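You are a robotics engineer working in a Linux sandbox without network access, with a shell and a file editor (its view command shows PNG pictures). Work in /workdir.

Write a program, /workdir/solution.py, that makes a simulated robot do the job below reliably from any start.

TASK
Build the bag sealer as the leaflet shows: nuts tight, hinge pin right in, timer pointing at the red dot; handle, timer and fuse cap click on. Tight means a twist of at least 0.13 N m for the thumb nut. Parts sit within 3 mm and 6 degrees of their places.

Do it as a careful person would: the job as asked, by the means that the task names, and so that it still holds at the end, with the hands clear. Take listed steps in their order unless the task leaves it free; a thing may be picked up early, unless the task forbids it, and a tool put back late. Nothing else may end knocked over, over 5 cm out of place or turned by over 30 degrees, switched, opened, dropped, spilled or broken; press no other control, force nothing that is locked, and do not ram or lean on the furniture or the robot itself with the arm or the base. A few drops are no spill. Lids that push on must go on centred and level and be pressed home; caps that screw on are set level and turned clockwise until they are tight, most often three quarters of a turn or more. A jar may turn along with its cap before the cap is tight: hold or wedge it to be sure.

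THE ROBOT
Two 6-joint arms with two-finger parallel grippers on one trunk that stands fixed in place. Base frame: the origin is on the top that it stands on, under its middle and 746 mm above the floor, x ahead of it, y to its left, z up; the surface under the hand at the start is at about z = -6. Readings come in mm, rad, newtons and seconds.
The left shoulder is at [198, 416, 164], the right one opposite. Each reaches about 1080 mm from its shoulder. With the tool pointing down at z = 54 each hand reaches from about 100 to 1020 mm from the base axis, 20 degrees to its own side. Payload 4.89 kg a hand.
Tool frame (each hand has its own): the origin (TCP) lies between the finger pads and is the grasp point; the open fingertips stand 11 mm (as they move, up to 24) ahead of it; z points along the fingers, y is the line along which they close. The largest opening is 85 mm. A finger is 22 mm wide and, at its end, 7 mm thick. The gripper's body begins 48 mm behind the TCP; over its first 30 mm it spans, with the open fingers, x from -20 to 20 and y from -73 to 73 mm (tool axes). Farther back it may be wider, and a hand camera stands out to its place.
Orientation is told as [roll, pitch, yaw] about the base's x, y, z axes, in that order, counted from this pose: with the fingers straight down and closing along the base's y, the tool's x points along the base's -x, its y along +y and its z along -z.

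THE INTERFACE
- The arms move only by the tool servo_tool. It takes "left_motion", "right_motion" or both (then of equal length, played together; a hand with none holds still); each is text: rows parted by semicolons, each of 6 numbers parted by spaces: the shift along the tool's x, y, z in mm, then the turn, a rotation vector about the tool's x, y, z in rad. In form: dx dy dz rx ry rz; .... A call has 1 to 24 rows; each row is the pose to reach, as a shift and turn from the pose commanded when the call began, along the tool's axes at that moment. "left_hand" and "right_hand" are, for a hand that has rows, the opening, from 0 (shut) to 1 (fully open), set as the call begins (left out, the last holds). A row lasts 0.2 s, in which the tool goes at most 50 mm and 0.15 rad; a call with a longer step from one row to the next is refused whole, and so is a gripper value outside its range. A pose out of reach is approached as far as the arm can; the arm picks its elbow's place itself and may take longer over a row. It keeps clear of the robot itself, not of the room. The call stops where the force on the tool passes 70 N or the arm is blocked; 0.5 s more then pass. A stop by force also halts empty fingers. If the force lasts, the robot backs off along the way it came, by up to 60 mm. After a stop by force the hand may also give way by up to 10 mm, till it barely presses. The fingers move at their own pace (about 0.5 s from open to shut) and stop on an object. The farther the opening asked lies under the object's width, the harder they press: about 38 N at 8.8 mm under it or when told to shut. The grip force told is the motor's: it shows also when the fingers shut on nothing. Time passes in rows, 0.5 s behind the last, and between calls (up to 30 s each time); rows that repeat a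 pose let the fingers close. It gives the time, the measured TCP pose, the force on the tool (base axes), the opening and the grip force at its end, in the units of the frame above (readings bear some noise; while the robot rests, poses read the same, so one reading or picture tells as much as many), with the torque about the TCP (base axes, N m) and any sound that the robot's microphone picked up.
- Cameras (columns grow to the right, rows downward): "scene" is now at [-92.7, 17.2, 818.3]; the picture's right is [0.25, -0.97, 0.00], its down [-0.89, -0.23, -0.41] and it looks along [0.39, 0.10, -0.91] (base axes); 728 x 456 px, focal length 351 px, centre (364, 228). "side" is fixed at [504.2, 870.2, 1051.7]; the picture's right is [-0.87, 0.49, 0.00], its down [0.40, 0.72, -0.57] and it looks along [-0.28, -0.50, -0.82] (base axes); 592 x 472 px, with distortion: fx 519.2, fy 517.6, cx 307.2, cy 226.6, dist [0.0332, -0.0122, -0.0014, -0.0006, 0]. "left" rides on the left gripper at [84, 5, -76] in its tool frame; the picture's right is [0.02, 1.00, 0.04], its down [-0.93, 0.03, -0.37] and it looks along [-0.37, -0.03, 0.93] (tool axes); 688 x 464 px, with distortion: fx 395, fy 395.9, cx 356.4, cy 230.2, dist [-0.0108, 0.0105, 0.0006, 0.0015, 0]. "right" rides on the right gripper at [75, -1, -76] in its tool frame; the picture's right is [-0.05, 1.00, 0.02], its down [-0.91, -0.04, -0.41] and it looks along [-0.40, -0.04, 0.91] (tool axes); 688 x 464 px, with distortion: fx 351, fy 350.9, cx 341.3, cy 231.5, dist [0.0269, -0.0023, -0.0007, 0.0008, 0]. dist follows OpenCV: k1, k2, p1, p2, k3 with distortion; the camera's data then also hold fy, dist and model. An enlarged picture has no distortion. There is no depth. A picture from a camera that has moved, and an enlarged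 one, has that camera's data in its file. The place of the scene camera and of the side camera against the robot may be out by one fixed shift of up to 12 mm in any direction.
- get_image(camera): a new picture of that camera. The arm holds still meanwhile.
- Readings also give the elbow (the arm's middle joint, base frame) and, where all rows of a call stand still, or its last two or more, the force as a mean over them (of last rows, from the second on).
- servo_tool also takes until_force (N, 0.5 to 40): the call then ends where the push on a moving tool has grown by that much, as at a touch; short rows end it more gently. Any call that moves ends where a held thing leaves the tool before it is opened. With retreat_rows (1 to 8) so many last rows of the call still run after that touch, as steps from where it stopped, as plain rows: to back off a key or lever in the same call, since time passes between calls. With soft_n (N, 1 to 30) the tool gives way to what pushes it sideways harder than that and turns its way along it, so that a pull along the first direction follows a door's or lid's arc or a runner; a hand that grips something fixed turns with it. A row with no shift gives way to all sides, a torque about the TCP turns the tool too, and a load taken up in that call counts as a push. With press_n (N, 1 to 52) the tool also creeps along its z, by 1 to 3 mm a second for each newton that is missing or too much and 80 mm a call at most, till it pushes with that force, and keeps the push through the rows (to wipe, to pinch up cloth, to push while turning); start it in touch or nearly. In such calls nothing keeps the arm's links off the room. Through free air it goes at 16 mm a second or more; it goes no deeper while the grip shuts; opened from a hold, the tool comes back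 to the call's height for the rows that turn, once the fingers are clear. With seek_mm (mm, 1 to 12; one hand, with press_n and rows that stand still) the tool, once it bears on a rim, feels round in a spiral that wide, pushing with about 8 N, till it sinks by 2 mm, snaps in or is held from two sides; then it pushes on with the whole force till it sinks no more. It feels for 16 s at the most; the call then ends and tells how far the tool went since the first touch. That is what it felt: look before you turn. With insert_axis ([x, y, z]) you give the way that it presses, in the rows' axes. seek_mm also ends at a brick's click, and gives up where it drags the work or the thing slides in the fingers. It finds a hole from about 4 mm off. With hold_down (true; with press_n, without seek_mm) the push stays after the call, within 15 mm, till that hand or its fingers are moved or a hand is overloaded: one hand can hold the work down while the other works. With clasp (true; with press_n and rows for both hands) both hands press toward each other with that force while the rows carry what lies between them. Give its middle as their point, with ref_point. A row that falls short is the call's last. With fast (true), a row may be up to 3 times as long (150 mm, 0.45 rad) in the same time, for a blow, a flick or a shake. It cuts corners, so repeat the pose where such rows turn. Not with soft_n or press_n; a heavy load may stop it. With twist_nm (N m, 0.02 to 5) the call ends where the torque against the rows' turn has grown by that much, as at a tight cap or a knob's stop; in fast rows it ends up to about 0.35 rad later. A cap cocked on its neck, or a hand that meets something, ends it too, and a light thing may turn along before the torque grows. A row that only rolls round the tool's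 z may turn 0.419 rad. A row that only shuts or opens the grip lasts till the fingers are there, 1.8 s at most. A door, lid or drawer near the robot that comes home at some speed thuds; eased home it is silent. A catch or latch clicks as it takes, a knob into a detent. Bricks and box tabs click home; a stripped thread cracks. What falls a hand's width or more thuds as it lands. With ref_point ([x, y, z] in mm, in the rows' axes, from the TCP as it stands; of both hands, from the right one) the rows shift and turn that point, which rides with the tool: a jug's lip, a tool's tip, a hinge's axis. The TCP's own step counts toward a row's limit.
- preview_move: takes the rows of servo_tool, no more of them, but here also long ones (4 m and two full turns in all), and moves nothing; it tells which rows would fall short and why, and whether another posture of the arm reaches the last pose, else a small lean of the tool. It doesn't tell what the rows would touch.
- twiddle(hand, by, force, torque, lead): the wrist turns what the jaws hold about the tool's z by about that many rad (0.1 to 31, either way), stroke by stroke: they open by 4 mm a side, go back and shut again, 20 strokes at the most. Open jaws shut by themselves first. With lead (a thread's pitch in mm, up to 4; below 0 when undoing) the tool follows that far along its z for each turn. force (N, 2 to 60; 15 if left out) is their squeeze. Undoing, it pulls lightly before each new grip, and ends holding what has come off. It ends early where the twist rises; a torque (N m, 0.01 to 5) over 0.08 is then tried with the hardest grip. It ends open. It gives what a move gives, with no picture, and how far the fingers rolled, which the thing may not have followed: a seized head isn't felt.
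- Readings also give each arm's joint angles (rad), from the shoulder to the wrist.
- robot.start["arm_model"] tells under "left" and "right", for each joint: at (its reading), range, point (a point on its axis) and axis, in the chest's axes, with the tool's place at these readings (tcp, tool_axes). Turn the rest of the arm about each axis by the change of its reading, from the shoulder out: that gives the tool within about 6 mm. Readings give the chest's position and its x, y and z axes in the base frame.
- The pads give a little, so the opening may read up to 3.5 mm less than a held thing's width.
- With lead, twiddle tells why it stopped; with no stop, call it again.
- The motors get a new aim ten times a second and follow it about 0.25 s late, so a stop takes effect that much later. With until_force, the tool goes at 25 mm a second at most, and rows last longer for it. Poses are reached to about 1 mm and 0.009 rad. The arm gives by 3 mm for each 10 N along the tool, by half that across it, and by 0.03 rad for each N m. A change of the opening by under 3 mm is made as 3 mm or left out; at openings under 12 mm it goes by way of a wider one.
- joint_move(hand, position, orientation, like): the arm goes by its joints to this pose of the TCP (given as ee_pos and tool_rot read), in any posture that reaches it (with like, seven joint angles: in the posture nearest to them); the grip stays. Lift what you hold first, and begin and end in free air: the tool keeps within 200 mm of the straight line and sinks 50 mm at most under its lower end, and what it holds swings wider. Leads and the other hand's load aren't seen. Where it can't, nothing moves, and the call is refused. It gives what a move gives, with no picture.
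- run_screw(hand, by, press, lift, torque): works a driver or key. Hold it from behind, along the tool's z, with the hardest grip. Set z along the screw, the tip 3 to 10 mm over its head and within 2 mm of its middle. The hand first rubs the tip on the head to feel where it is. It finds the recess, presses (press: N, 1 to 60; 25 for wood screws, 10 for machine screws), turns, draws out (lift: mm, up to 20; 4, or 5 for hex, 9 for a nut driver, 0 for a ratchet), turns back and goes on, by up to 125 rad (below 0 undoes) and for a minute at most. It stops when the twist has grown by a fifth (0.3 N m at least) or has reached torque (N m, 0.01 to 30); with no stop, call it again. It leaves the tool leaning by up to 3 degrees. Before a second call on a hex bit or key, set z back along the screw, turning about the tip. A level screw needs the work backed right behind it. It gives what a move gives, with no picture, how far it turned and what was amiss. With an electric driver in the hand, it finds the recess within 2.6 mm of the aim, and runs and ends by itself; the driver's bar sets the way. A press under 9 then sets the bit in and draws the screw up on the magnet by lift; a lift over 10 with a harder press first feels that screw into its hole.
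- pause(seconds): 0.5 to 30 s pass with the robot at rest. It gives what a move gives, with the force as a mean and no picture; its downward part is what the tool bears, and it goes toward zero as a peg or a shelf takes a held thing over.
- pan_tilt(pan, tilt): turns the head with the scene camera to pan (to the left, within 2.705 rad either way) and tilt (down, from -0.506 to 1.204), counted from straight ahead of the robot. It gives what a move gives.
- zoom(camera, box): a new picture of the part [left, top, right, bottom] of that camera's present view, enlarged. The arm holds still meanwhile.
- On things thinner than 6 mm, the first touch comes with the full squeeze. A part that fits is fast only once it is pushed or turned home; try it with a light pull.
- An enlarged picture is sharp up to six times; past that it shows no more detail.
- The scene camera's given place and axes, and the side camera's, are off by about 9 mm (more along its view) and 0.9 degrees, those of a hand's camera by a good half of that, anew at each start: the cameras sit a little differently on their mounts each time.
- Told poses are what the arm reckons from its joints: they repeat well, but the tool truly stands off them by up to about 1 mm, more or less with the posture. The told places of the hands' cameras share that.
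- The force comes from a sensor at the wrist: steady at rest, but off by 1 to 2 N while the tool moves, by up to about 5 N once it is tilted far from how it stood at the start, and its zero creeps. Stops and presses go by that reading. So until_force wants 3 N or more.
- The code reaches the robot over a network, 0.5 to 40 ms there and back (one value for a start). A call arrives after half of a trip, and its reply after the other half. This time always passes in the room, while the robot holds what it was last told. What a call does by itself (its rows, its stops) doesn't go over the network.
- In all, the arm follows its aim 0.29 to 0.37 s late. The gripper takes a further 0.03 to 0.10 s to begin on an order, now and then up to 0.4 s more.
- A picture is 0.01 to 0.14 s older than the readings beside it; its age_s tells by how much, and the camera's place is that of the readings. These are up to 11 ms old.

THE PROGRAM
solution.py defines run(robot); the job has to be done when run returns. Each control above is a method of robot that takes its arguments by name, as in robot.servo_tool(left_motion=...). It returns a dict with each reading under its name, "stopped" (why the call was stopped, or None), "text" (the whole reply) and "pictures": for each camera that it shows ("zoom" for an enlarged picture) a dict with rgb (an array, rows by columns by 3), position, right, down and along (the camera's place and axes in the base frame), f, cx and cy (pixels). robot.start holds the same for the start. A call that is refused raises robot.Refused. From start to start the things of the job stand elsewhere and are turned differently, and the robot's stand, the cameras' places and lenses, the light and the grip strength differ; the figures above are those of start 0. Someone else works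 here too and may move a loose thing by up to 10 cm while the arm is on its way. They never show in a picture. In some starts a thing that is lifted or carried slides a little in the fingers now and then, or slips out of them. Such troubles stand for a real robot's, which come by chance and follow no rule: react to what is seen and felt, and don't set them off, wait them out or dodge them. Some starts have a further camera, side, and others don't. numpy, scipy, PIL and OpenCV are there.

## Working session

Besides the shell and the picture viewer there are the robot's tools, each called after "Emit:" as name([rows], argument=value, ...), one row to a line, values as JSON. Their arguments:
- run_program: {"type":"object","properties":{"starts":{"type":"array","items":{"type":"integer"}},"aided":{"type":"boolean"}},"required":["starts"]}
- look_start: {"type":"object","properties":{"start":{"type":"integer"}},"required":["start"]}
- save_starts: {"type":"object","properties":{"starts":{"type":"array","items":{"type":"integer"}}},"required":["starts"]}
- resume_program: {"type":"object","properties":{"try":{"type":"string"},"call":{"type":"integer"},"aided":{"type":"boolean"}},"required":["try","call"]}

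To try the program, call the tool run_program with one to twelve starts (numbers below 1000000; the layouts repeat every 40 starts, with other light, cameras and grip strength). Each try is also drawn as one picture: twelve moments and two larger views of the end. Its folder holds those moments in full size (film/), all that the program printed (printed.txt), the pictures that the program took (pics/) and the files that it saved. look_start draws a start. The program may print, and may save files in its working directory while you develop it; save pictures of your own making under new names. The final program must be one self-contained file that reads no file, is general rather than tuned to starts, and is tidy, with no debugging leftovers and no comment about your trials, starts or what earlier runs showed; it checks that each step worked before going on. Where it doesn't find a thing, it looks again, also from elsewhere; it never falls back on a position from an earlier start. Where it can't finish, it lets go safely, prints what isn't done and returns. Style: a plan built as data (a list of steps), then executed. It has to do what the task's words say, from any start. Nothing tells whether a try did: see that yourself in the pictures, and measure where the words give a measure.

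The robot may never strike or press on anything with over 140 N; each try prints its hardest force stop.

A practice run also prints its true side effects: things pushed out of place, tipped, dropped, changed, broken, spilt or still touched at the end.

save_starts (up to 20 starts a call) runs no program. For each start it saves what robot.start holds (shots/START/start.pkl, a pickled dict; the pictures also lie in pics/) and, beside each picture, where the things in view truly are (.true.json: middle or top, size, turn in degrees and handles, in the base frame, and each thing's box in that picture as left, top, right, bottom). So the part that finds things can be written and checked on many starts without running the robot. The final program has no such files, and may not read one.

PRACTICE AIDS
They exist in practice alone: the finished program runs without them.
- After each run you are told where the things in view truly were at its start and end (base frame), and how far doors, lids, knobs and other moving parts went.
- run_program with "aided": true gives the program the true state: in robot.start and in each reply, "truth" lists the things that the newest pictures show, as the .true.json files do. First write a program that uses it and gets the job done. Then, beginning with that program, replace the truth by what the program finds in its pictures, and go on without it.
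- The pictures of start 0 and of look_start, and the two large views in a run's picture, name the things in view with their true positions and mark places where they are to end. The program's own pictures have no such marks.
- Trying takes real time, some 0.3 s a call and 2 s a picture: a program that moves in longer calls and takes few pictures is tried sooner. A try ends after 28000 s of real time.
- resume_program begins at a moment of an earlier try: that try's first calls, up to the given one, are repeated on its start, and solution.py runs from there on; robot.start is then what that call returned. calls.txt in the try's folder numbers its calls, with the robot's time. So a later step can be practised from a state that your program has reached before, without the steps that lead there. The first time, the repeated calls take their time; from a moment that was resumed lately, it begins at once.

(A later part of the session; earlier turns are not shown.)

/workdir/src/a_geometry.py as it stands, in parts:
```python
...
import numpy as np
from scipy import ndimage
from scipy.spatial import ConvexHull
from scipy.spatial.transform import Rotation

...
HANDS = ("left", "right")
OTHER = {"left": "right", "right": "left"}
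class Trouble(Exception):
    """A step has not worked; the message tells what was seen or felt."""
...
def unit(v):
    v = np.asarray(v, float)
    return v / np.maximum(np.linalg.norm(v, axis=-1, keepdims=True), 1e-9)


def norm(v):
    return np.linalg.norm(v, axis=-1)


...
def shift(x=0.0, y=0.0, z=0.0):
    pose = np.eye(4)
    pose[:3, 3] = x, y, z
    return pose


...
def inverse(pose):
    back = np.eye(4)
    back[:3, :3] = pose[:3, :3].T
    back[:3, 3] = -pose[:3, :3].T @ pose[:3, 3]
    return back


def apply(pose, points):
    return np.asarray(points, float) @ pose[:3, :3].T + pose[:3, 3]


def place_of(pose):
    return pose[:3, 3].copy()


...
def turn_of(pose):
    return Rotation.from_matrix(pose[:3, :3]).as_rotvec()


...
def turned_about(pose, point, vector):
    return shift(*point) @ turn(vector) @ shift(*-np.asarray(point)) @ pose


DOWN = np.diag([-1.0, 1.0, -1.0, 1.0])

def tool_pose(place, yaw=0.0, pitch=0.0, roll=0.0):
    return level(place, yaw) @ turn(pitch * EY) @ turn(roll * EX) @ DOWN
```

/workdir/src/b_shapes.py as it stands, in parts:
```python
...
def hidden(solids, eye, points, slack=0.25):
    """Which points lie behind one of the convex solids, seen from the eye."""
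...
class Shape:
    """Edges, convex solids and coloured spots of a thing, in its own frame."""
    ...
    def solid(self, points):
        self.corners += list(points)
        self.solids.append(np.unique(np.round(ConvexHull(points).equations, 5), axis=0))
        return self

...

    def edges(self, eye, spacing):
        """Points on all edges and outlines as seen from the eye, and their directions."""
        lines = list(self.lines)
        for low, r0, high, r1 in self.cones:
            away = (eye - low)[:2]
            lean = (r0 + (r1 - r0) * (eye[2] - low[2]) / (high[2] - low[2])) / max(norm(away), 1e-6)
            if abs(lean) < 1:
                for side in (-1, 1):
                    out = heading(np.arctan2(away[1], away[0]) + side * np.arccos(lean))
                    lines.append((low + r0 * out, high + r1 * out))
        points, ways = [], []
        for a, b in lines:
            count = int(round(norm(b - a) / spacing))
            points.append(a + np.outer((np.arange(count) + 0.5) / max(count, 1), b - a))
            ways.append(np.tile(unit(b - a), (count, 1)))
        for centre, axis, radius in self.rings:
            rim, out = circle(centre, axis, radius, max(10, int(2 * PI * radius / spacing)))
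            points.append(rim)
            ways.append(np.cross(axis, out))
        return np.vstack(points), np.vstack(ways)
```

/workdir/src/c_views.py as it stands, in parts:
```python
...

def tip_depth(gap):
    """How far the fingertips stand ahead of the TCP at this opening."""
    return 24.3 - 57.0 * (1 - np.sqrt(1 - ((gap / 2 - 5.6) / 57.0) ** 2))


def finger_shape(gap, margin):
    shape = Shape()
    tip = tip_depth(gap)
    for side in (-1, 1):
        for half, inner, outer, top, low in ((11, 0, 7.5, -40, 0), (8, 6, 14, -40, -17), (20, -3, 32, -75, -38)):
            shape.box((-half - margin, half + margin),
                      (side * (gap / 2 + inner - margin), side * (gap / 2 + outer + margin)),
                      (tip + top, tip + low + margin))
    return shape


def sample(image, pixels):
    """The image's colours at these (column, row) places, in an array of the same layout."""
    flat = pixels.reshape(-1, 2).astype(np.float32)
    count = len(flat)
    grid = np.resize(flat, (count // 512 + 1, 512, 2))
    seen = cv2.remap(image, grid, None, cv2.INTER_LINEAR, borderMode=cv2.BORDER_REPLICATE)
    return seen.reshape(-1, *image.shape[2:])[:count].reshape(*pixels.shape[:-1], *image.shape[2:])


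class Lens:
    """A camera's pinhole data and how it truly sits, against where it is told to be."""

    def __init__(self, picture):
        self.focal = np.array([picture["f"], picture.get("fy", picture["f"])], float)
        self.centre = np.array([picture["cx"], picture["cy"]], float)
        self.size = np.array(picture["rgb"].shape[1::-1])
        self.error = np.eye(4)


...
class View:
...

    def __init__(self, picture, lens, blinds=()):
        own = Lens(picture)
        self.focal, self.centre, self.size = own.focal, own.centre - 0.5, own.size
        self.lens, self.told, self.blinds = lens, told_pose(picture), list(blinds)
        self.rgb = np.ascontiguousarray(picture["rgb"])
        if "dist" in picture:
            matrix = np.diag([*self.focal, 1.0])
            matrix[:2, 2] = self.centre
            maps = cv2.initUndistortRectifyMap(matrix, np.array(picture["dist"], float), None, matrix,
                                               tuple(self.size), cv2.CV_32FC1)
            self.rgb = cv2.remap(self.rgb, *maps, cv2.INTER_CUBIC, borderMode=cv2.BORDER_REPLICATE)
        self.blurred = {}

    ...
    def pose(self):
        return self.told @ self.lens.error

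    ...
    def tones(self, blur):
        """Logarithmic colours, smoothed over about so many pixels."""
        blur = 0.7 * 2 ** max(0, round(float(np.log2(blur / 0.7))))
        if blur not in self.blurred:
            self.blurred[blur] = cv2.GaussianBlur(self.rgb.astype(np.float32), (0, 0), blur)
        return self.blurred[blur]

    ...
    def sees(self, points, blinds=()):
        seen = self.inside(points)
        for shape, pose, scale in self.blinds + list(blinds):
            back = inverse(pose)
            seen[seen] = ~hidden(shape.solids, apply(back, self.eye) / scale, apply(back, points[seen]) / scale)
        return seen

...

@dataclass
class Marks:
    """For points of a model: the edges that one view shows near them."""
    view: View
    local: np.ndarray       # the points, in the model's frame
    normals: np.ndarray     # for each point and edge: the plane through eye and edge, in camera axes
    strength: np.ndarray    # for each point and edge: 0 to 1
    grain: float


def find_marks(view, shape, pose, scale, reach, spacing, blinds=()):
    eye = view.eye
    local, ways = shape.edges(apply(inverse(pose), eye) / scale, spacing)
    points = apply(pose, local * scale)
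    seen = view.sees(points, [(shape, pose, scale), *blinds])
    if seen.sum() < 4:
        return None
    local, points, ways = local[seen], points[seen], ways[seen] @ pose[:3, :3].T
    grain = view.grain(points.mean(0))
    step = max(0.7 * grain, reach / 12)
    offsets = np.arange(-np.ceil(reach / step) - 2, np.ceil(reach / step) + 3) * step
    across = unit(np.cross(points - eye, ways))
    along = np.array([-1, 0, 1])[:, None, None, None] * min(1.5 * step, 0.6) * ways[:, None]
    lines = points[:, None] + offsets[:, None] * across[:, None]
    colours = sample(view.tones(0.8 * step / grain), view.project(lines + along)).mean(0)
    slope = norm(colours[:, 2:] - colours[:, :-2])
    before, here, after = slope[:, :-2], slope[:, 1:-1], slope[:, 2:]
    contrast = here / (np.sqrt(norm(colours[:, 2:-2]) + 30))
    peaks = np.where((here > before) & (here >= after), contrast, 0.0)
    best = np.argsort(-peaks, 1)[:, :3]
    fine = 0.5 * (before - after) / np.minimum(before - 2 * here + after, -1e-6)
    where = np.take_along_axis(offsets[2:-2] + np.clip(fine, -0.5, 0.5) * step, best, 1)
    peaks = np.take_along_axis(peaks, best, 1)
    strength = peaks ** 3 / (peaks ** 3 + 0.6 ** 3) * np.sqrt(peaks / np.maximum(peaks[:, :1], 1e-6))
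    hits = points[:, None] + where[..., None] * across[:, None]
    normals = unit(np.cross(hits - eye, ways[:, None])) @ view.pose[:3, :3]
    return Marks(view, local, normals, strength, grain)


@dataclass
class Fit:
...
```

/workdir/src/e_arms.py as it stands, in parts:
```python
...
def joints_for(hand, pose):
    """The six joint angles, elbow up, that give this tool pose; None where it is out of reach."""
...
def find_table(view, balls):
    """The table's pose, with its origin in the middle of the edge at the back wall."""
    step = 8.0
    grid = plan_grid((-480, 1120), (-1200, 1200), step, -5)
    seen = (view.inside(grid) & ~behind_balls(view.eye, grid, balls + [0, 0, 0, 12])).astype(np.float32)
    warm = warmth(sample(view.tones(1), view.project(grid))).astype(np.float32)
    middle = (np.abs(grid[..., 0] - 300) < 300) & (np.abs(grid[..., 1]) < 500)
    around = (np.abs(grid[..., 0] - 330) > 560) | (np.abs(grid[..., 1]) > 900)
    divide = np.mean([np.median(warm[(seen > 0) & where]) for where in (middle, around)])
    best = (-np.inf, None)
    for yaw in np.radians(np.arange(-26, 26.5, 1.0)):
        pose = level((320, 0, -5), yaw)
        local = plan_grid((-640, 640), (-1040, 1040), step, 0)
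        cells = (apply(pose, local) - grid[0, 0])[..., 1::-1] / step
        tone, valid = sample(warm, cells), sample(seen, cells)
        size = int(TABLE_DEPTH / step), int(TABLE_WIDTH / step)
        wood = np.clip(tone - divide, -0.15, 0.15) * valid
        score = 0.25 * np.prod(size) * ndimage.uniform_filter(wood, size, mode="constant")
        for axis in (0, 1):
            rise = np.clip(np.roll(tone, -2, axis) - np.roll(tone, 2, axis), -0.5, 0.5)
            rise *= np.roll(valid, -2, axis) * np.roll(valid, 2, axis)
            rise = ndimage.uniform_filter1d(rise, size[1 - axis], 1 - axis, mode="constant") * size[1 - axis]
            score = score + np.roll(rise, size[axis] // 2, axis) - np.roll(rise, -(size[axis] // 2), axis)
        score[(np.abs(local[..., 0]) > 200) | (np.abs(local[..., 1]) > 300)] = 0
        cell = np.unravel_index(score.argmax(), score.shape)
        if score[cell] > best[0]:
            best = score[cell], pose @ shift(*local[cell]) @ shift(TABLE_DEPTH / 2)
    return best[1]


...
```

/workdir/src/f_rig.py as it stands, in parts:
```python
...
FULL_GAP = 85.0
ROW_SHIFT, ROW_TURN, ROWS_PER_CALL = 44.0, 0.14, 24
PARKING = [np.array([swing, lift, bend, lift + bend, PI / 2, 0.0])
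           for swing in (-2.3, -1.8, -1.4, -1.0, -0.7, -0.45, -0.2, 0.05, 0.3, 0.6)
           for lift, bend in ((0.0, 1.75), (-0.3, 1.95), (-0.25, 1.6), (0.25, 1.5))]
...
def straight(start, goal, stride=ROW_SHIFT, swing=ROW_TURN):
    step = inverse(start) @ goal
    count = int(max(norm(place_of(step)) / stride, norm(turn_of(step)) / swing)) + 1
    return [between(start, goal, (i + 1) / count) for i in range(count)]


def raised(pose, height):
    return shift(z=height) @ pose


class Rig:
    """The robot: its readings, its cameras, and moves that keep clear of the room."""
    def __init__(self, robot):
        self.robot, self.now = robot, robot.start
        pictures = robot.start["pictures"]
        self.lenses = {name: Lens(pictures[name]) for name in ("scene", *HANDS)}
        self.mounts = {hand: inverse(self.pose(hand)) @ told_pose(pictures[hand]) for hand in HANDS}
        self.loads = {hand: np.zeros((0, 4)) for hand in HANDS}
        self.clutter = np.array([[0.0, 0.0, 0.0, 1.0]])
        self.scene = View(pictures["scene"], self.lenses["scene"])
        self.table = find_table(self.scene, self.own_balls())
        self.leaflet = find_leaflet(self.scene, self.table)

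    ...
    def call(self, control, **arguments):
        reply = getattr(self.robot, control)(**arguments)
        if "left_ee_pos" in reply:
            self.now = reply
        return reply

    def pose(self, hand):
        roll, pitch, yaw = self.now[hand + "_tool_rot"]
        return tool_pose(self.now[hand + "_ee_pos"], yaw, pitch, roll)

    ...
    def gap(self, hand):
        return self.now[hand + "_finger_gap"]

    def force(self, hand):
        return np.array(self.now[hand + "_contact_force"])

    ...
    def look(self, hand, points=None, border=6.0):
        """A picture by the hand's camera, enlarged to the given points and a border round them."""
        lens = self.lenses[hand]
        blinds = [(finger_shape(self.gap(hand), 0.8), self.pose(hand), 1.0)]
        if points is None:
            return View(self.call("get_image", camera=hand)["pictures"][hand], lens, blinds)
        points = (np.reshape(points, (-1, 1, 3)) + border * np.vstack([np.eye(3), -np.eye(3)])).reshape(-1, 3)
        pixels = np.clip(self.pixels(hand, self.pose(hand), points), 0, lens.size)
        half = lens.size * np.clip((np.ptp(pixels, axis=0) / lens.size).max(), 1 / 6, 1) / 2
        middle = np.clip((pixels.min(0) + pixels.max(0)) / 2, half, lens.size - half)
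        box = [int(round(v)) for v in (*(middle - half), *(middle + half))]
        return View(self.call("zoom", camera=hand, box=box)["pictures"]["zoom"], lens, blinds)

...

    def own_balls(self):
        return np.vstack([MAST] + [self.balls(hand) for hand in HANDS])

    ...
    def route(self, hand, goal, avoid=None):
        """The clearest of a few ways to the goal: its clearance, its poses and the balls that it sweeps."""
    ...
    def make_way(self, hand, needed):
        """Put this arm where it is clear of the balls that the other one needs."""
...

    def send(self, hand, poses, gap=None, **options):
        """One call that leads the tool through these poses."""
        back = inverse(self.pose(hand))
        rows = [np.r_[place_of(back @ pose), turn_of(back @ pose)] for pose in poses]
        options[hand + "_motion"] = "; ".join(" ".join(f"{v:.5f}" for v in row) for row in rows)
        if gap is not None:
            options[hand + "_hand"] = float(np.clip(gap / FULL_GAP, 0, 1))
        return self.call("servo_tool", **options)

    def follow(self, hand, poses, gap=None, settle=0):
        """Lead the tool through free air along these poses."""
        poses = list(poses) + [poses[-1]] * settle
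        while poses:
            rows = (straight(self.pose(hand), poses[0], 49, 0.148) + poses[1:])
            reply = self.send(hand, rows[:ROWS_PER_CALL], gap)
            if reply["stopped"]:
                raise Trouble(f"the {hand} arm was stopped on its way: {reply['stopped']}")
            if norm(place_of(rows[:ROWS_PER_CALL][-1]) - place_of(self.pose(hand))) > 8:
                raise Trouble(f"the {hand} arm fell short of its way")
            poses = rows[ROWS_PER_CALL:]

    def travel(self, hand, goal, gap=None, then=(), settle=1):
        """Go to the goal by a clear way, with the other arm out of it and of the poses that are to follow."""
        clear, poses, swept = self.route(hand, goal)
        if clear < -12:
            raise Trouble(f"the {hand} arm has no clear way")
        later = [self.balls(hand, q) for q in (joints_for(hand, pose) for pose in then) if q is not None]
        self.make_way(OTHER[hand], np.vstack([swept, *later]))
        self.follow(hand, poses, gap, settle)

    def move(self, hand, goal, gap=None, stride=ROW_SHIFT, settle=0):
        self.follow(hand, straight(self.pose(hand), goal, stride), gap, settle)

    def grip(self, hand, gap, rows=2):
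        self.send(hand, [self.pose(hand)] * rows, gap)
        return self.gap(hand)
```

```bash
cd /workdir; mkdir -p old; cp -r src old/src1; python3 - <<'E'
import re
p='src/a_geometry.py'; s=open(p).read()
s=s.replace("from scipy import ndimage\n","from scipy import ndimage\nfrom scipy.optimize import least_squares\n")
s=s.replace('''DOWN = np.diag''','''def offset(pose, goal):
    """The shift and the turn, in base axes, that lead from the pose to the goal."""
    return np.r_[place_of(goal) - place_of(pose), turn_of(goal @ inverse(pose))]


def nudged(pose, step):
    return shift(*step[:3]) @ turned_about(pose, place_of(pose), step[3:])


def raised(pose, height):
    return shift(z=height) @ pose


def resized(pose, scale):
    return shift(*(scale - 1) * place_of(pose)) @ pose


def angle_between(a, b):
    return float(np.arccos(np.clip(unit(a) @ unit(b), -1, 1)))


def swung(pose, point, way, new_way):
    """The pose turned about the point by the least that makes the one direction the other."""
    return turned_about(pose, point, unit(np.cross(way, new_way)) * angle_between(way, new_way))


DOWN = np.diag''')
open(p,'w').write(s)

p='src/b_shapes.py'; s=open(p).read()
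s=s.replace('''    def edges(self''','''    def scaled(self, k):
        shape = Shape()
        shape.lines = [(k * a, k * b) for a, b in self.lines]
        shape.rings = [(k * centre, axis, k * radius) for centre, axis, radius in self.rings]
        shape.cones = [tuple(k * value for value in cone) for cone in self.cones]
        shape.solids = [planes * (1, 1, 1, k) for planes in self.solids]
        shape.corners = k * np.array(self.corners)
        shape.spots = [(colour, k * point) for colour, point in self.spots]
        return shape

    @property
    def middle(self):
        return (np.min(self.corners, 0) + np.max(self.corners, 0)) / 2

    def distance(self, points):
        """About how far the points, given in the shape's frame, are outside its solids."""
        return np.min([(points @ planes[:, :3].T + planes[:, 3]).max(-1) for planes in self.solids], 0)

    def balls(self):
        """A row of balls (x, y, z, radius) that covers the shape."""
        size = np.ptp(self.corners, axis=0)
        way = np.eye(3)[size.argmax()] * max(size.max() - np.median(size), 0) / 2
        radius = max(norm(np.sort(size)[:2]) / 2, 8) + 2
        return np.linspace([*self.middle - way, radius], [*self.middle + way, radius], int(size.max() / radius) + 1)

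    def edges(self''')
open(p,'w').write(s)

p='src/c_views.py'; s=open(p).read()
a=s.index('def tip_depth'); b=s.index('def sample')
s=s[:a]+'''def tip_depth(gap):
    """How far the fingertips stand ahead of the TCP at this opening."""
    return 24.3 - 57.0 * (1 - np.sqrt(1 - ((gap / 2 - 5.6) / 57.0) ** 2))


def finger_boxes(gap):
    """The ranges in the tool's x, y and z that the fingers fill at this opening."""
    tip = tip_depth(gap)
    return [np.array([(-half, half), sorted((side * (gap / 2 + inner), side * (gap / 2 + outer))), (tip - top, tip - low)])
            for side in (-1, 1)
            for half, inner, outer, top, low in ((11, 0, 7.2, 38, 0), (8, 6, 14, 38, 9), (20, 1, 32, 75, 38))]


def finger_shape(gap, margin):
    shape = Shape()
    for box in finger_boxes(gap):
        shape.solid(list(itertools.product(*box + (-margin, margin))))
    return shape


'''+s[b:]
s=s.replace('''    """A camera's pinhole data and how it truly sits, against where it is told to be."""''','''    """A camera's pinhole data, and the corrections of its told place: at its arm's base and at its own seat."""''')
s=s.replace("        self.error = np.eye(4)\n","        self.base, self.error = np.eye(4), np.eye(4)\n")
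s=s.replace("return self.told @ self.lens.error","return self.lens.base @ self.told @ self.lens.error")
s=s.replace('"""Logarithmic colours, smoothed','"""The colours, smoothed')
s=s.replace('''        for shape, pose, scale in self.blinds + list(blinds):
            back = inverse(pose)
            seen[seen] = ~hidden(shape.solids, apply(back, self.eye) / scale, apply(back, points[seen]) / scale)
''','''        for shape, pose in self.blinds + list(blinds):
            back = inverse(pose)
            seen[seen] = ~hidden(shape.solids, apply(back, self.eye), apply(back, points[seen]))
''')
s=s.replace("def find_marks(view, shape, pose, scale, reach","def find_marks(view, shape, pose, reach").replace("apply(inverse(pose), eye) / scale, spacing","apply(inverse(pose), eye), spacing").replace("apply(pose, local * scale)","apply(pose, local)").replace("[(shape, pose, scale), *blinds]","[(shape, pose), *blinds]")
a=s.index('@dataclass\nclass Fit')
s=s[:a]+'''@dataclass
class Fit:
    pose: np.ndarray
    score: float = 0.0      # the share of the model's edges that the pictures show
    count: int = 0          # the edge points in sight


def fit_edges(shape, pose, views, slack, reaches=(4, 2, 1, 0.5), spacing=1.5, blinds=(), axes=np.eye(3)):
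    """Move the model till its edges lie on those of the pictures.

    slack is how far it may be expected to shift along and to turn about the given axes (0: not at all).
    """
    slack = np.array(slack, float)
    free, moved, fit = slack > 0, np.zeros(6), Fit(pose)
    for reach in reaches:
        found = [find_marks(view, shape, fit.pose, max(reach, 1.5 * view.grain(place_of(pose))), spacing, blinds)
                 for view in views]
        found = [marks for marks in found if marks]
        if not found:
            return Fit(pose)
        local, normals, strength, eyes, grain = (np.concatenate(column) for column in zip(*found))
        for width in (0.7, 0.5, 0.35, 0.25, 0.25):
            points, pivot = apply(fit.pose, local), apply(fit.pose, shape.middle)
            miss = np.einsum("nkj,nj->nk", normals, points - eyes)
            sigma = np.maximum(width * reach, 0.6 * grain)
            belief = strength * np.exp(-0.5 * (miss / sigma) ** 2)
            weights = (belief / (belief.sum(1, keepdims=True) + 0.15) / (2 * sigma) ** 2).ravel()
            rows = np.c_[normals @ axes, np.cross((points - pivot)[:, None], normals) @ axes].reshape(-1, 6)[:, free]
            step = np.zeros(6)
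            step[free] = -np.linalg.solve((rows.T * weights) @ rows + np.diag(slack[free] ** -2),
                                          (rows.T * weights) @ miss.ravel() + moved[free] / slack[free] ** 2)
            moved += step
            fit.pose = shift(*axes @ step[:3]) @ turned_about(fit.pose, pivot, axes @ step[3:])
        support = (strength * np.exp(-0.5 * (miss / np.maximum(sigma, 0.3)) ** 2)).max(1)
        fit.score, fit.count = float(support.mean()), len(support)
    return fit


def best_fit(fits):
    return max(fits, key=lambda fit: fit.score * fit.count / (fit.count + 8))
'''
a=s.index('@dataclass\nclass Marks'); b=s.index('def find_marks')
s=s[:a]+s[b:]
s=s.replace('''blinds=()):
    eye = view.eye
''','''blinds=()):
    """Points on the model's edges that are in sight, each with the three strongest picture edges near it.

    An edge is told by the normal of the plane through it and the eye, and by its strength from 0 to 1.
    """
    eye = view.eye
''')
s=s.replace('''    normals = unit(np.cross(hits - eye, ways[:, None])) @ view.pose[:3, :3]
    return Marks(view, local, normals, strength, grain)''','''    normals = unit(np.cross(hits - eye, ways[:, None]))
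    return local, normals, strength, np.tile(eye, (len(local), 1)), np.full((len(local), 1), grain)''')
open(p,'w').write(s)

p='src/f_rig.py'; s=open(p).read()
s=s.replace('''def raised(pose, height):
    return shift(z=height) @ pose


''','')
s=s.replace('''ROW_SHIFT, ROW_TURN, ROWS_PER_CALL = 44.0, 0.14, 24
''','''ROW_SHIFT, ROW_TURN, ROWS_PER_CALL = 44.0, 0.14, 24
LEAST_STEP = np.array([1, 1, 1, 0.009, 0.009, 0.009])       # the arm makes no smaller step along any base axis
''')
s=s.replace('''        self.loads = {''','''        self.aims = {hand: self.pose(hand) for hand in HANDS}
        self.sounds = []
        self.loads = {''')
s=s.replace('''            self.now = reply
        return reply
''','''            self.now = reply
            self.sounds += [line for line in reply["text"].split("\\n") if "sound" in line]
        return reply
''')
s=s.replace('''        return tool_pose(self.now[hand + "_ee_pos"], yaw, pitch, roll)''','''        return self.lenses[hand].base @ tool_pose(self.now[hand + "_ee_pos"], yaw, pitch, roll)''')
s=s.replace('''        blinds = [(finger_shape(self.gap(hand), 0.8), self.pose(hand), 1.0)]''','''        blinds = [(finger_shape(self.gap(side), 0.8), self.pose(side)) for side in HANDS]''')
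a=s.index('    def send(')
s=s[:a]+'''    def send(self, hand, poses, gap=None, **options):
        """One call that leads the tool through these poses."""
        back = inverse(self.aims[hand])
        rows = [np.r_[place_of(back @ pose), turn_of(back @ pose)] for pose in poses]
        arguments = {hand + "_motion": "; ".join(" ".join(f"{v:.5f}" for v in row) for row in rows), **options}
        if gap is not None:
            arguments[hand + "_hand"] = float(np.clip(gap / FULL_GAP, 0, 1))
        reply = self.call("servo_tool", **arguments)
        lag = offset(self.pose(hand), poses[-1])
        if reply["stopped"] or "now the measured" in reply["text"] or "press_n" in options:
            lag[:] = 0
        play = LEAST_STEP * (0.7 + 0.4 * max(norm(self.force(hand)) - 2, 0))
        self.aims[hand] = nudged(self.pose(hand), np.clip(lag, -play, play))
        return reply

    def follow(self, hand, poses, gap=None, settle=0):
        """Lead the tool through free air along these poses."""
        poses = list(poses) + [poses[-1]] * settle
        while poses:
            rows = straight(self.aims[hand], poses[0], 49, 0.148) + poses[1:]
            reply = self.send(hand, rows[:ROWS_PER_CALL], gap)
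            if reply["stopped"]:
                raise Trouble(f"the {hand} arm was {reply['stopped'].split(';')[0]}")
            if norm(place_of(rows[:ROWS_PER_CALL][-1]) - place_of(self.pose(hand))) > 8:
                raise Trouble(f"the {hand} arm fell short of its way")
            poses = rows[ROWS_PER_CALL:]

    def travel(self, hand, goal, gap=None, then=(), settle=2):
        """Go to the goal by a clear way, with the other arm out of it and of the poses that are to follow."""
        clear, poses, swept = self.route(hand, goal)
        if clear < -12:
            raise Trouble(f"the {hand} arm has no clear way")
        self.make_way(OTHER[hand], np.vstack([swept, self.sweep(hand, then)]))
        self.follow(hand, poses, gap, settle)

    def move(self, hand, goal, gap=None, stride=ROW_SHIFT, settle=0):
        self.follow(hand, straight(self.aims[hand], goal, stride), gap, settle)

    def land(self, hand, goal, point, slack):
        """Bring a point that rides with the tool to where the goal has it, within the slack of each axis.

        The arm comes to rest anywhere within half a step of its aim, so an axis that is off is landed anew.
        """
        self.move(hand, goal, stride=15, settle=1)
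        rider = shift(*apply(inverse(goal), point))
        for _ in range(10):
            miss = offset(self.pose(hand) @ rider, goal @ rider)
            miss *= np.abs(miss) > slack
            if not miss.any():
                return
            aim = nudged(self.aims[hand], miss - 0.7 * np.clip(miss, -LEAST_STEP / 2, LEAST_STEP / 2))
            self.follow(hand, [nudged(aim, 2.4 * LEAST_STEP * (miss != 0)), aim])

    def push(self, hand, way, force, stride=2.0):
        """Go the given way unless the push against it grows to the force; tells how much of the way is left."""
        goal, start = shift(*way) @ self.aims[hand], place_of(self.pose(hand))
        rows = straight(self.aims[hand], goal, max(stride, norm(way) / (ROWS_PER_CALL - 1)))
        self.send(hand, rows, until_force=force)
        return norm(way) - (place_of(self.pose(hand)) - start) @ unit(way)

    def grip(self, hand, gap, rows=2):
        self.send(hand, [self.aims[hand]] * rows, gap)
        return self.gap(hand)
'''
s=s.replace('''    def own_balls(self):''','''    def sweep(self, hand, poses):
        joints = [joints_for(hand, pose) for pose in poses]
        return np.vstack([np.zeros((0, 4))] + [self.balls(hand, q) for q in joints if q is not None])

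    def own_balls(self):''')
open(p,'w').write(s)
E
grep -h "out of reach\|fell short\|would meet\|short" runs/00[3-6]*/printed.txt | cut -c150-600 | head -5; grep -h "stopped" runs/007_start20/log.txt | cut -c150-700 | head -3; tail -5 runs/007_start20/log.txt | cut -c1-200
```

```text
hand out of reach, approached as far as the arm can: row 3 (row 3: the arm would meet the robot's body; short by 4.0 mm and 0.052 rad)

 hand out of reach, approached as far as the arm can: row 11 (row 11: the arm would meet the other arm; short by 15.0 mm and 0.0 rad)

 17 (left hand): the force on the tool changed by as much as was asked; the commanded pose now lies on the row's line, as far along as the tool got
ft hand): the force on the tool passed its limit at 70 N (the readings are from after the stop); the commanded pose is now the measured one
15 (left hand): the force on the tool changed by as much as was asked; the commanded pose now lies on the row's line, as far along as the tool got
   pic 62 left [174, 184, 289, 261]
   #208 t=257.5 servo l n=5 p=[258.5,451.9,84.3] r=[-0.002,-0.002,-1.733] F=[0.4,0.1,0.3] T=[-0.01,0.06,0.01] gap=84.8/0.1 
   pic 63 left [314, 219, 428, 296]
part 0.764 168 [-0.07 -0.03  0.42  0.    0.    0.  ]
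real time 310.508 cpu 6.181
```

```bash
cd /workdir; ls; wc -l src/*.py dev/*.py; cat src/a_geometry.py src/b_shapes.py
```

```text
__pycache__
dev
old
pics
runs
shots
solution.py
src
start0
  127 src/a_geometry.py
  117 src/b_shapes.py
  180 src/c_views.py
   70 src/d_parts.py
  141 src/e_arms.py
  240 src/f_rig.py
   30 dev/dbg.py
   39 dev/env.py
   37 dev/lib0.py
   60 dev/meas.py
   15 dev/mont.py
   16 dev/t10.py
   15 dev/t11.py
   31 dev/t12.py
   38 dev/t13.py
   35 dev/t14.py
   49 dev/t15.py
    9 dev/t16.py
    5 dev/t2.py
   18 dev/t3.py
   17 dev/t4.py
   20 dev/t5.py
   47 dev/t6.py
   20 dev/t7.py
   12 dev/t8.py
   24 dev/t9.py
   18 dev/truth.py
   17 dev/x_fine.py
   43 dev/x_gather.py
  107 dev/x_phys.py
 1597 total
"""Builds the bag sealer of the leaflet with two arms and their hand cameras.

Parts are found by colour, then placed exactly by fitting edge models to the pictures.
Lengths are in mm, angles in rad; a pose is a 4 x 4 matrix in the base frame.
"""
import itertools
from dataclasses import dataclass, field

import cv2
import numpy as np
from scipy import ndimage
from scipy.optimize import least_squares
from scipy.spatial import ConvexHull
from scipy.spatial.transform import Rotation

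PI = np.pi
EX, EY, EZ = np.eye(3)
HANDS = ("left", "right")
OTHER = {"left": "right", "right": "left"}


class Trouble(Exception):
    """A step has not worked; the message tells what was seen or felt."""


# ---------------------------------------------------------------- geometry

def unit(v):
    v = np.asarray(v, float)
    return v / np.maximum(np.linalg.norm(v, axis=-1, keepdims=True), 1e-9)


def norm(v):
    return np.linalg.norm(v, axis=-1)


def wrap(angle, period=2 * PI):
    return (angle + period / 2) % period - period / 2


def shift(x=0.0, y=0.0, z=0.0):
    pose = np.eye(4)
    pose[:3, 3] = x, y, z
    return pose


def turn(vector):
    pose = np.eye(4)
    pose[:3, :3] = cv2.Rodrigues(np.asarray(vector, float))[0]
    return pose


def level(place, yaw=0.0):
    return shift(*place) @ turn(yaw * EZ)


def frame(place, x_axis, z_axis):
    """The pose with this z axis whose x axis is as near to x_axis as can be."""
    z = unit(z_axis)
    y = unit(np.cross(z, x_axis))
    pose = shift(*place)
    pose[:3, :3] = np.c_[np.cross(y, z), y, z]
    return pose


def inverse(pose):
    back = np.eye(4)
    back[:3, :3] = pose[:3, :3].T
    back[:3, 3] = -pose[:3, :3].T @ pose[:3, 3]
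    return back


def apply(pose, points):
    return np.asarray(points, float) @ pose[:3, :3].T + pose[:3, 3]


def place_of(pose):
    return pose[:3, 3].copy()


def yaw_of(pose):
    return float(np.arctan2(pose[1, 0], pose[0, 0]))


def turn_of(pose):
    return Rotation.from_matrix(pose[:3, :3]).as_rotvec()


def heading(yaw):
    return np.array([np.cos(yaw), np.sin(yaw), 0.0])


def turned_about(pose, point, vector):
    return shift(*point) @ turn(vector) @ shift(*-np.asarray(point)) @ pose


def offset(pose, goal):
    """The shift and the turn, in base axes, that lead from the pose to the goal."""
    return np.r_[place_of(goal) - place_of(pose), turn_of(goal @ inverse(pose))]


def nudged(pose, step):
    return shift(*step[:3]) @ turned_about(pose, place_of(pose), step[3:])


def raised(pose, height):
    return shift(z=height) @ pose


def resized(pose, scale):
    return shift(*(scale - 1) * place_of(pose)) @ pose


def angle_between(a, b):
    return float(np.arccos(np.clip(unit(a) @ unit(b), -1, 1)))


def swung(pose, point, way, new_way):
    """The pose turned about the point by the least that makes the one direction the other."""
    return turned_about(pose, point, unit(np.cross(way, new_way)) * angle_between(way, new_way))


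DOWN = np.diag([-1.0, 1.0, -1.0, 1.0])


def tool_pose(place, yaw=0.0, pitch=0.0, roll=0.0):
    return level(place, yaw) @ turn(pitch * EY) @ turn(roll * EX) @ DOWN
# ---------------------------------------------------------------- shapes

def circle(centre, axis, radius, count):
    """Points on a circle, and the directions from its centre to them."""
    u = unit(np.cross(axis, EX if abs(axis[0]) < 0.9 else EY))
    angle = (np.arange(count) + 0.5) * 2 * PI / count
    out = np.outer(np.cos(angle), u) + np.outer(np.sin(angle), np.cross(axis, u))
    return centre + radius * out, out


def hidden(solids, eye, points, slack=0.25):
    """Which points lie behind one of the convex solids, seen from the eye."""
    gone = np.zeros(len(points), bool)
    rays = points - eye
    for planes in solids:
        start = planes[:, :3] @ eye + planes[:, 3] + slack
        rate = rays @ planes[:, :3].T
        rate[np.abs(rate) < 1e-9] = 1e-9
        cross = -start / rate
        enter = np.where(rate < 0, cross, 0.0).max(1)
        leave = np.where(rate > 0, cross, 1.0).min(1)
        gone |= enter < leave
    return gone


class Shape:
    """Edges, convex solids and coloured spots of a thing, in its own frame."""

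    def __init__(self):
        self.lines, self.rings, self.cones = [], [], []
        self.solids, self.corners, self.spots = [], [], []

    def solid(self, points):
        self.corners += list(points)
        self.solids.append(np.unique(np.round(ConvexHull(points).equations, 5), axis=0))
        return self

    def outline(self, points, closed=True):
        points = np.array(points, float)
        pairs = list(zip(points, np.roll(points, -1, 0)))
        self.lines += pairs if closed else pairs[:-1]
        return self

    def rectangle(self, xs, ys, z):
        return self.outline([(xs[i], ys[j], z) for i, j in ((0, 0), (1, 0), (1, 1), (0, 1))])

    def prism(self, xs, section):
        """A convex section (y, z) drawn out along x."""
        ends = [np.array([(x, y, z) for y, z in section], float) for x in xs]
        self.outline(ends[0]).outline(ends[1])
        self.lines += list(zip(*ends))
        return self.solid(np.vstack(ends))

    def box(self, xs, ys, zs):
        return self.prism(xs, [(ys[i], zs[j]) for i, j in ((0, 0), (1, 0), (1, 1), (0, 1))])

    def ring(self, centre, radius, axis=EZ):
        self.rings.append((np.array(centre, float), axis, radius))
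        return self

    def lathe(self, x, y, profile):
        """A convex profile (radius, z) turned about an upright axis."""
        rims = [(np.array([x, y, z], float), radius) for radius, z in profile]
        for centre, radius in rims:
            self.ring(centre, radius)
        self.cones += [low + high for low, high in zip(rims, rims[1:])]
        return self.solid(np.vstack([circle(c, EZ, r, 16)[0] for c, r in rims]))

    def paint(self, colour, points):
        self.spots += [(colour, np.array(p, float)) for p in points]
        return self

    def scaled(self, k):
        shape = Shape()
        shape.lines = [(k * a, k * b) for a, b in self.lines]
        shape.rings = [(k * centre, axis, k * radius) for centre, axis, radius in self.rings]
        shape.cones = [tuple(k * value for value in cone) for cone in self.cones]
        shape.solids = [planes * (1, 1, 1, k) for planes in self.solids]
        shape.corners = k * np.array(self.corners)
        shape.spots = [(colour, k * point) for colour, point in self.spots]
        return shape

    @property
    def middle(self):
        return (np.min(self.corners, 0) + np.max(self.corners, 0)) / 2

    def distance(self, points):
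        """About how far the points, given in the shape's frame, are outside its solids."""
        return np.min([(points @ planes[:, :3].T + planes[:, 3]).max(-1) for planes in self.solids], 0)

    def balls(self):
        """A row of balls (x, y, z, radius) that covers the shape."""
        size = np.ptp(self.corners, axis=0)
        way = np.eye(3)[size.argmax()] * max(size.max() - np.median(size), 0) / 2
        radius = max(norm(np.sort(size)[:2]) / 2, 8) + 2
        return np.linspace([*self.middle - way, radius], [*self.middle + way, radius], int(size.max() / radius) + 1)

    def edges(self, eye, spacing):
        """Points on all edges and outlines as seen from the eye, and their directions."""
        lines = list(self.lines)
        for low, r0, high, r1 in self.cones:
            away = (eye - low)[:2]
            lean = (r0 + (r1 - r0) * (eye[2] - low[2]) / (high[2] - low[2])) / max(norm(away), 1e-6)
            if abs(lean) < 1:
                for side in (-1, 1):
                    out = heading(np.arctan2(away[1], away[0]) + side * np.arccos(lean))
                    lines.append((low + r0 * out, high + r1 * out))
        points, ways = [], []
        for a, b in lines:
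            count = int(round(norm(b - a) / spacing))
            points.append(a + np.outer((np.arange(count) + 0.5) / max(count, 1), b - a))
            ways.append(np.tile(unit(b - a), (count, 1)))
        for centre, axis, radius in self.rings:
            rim, out = circle(centre, axis, radius, max(10, int(2 * PI * radius / spacing)))
            points.append(rim)
            ways.append(np.cross(axis, out))
        return np.vstack(points), np.vstack(ways)
```

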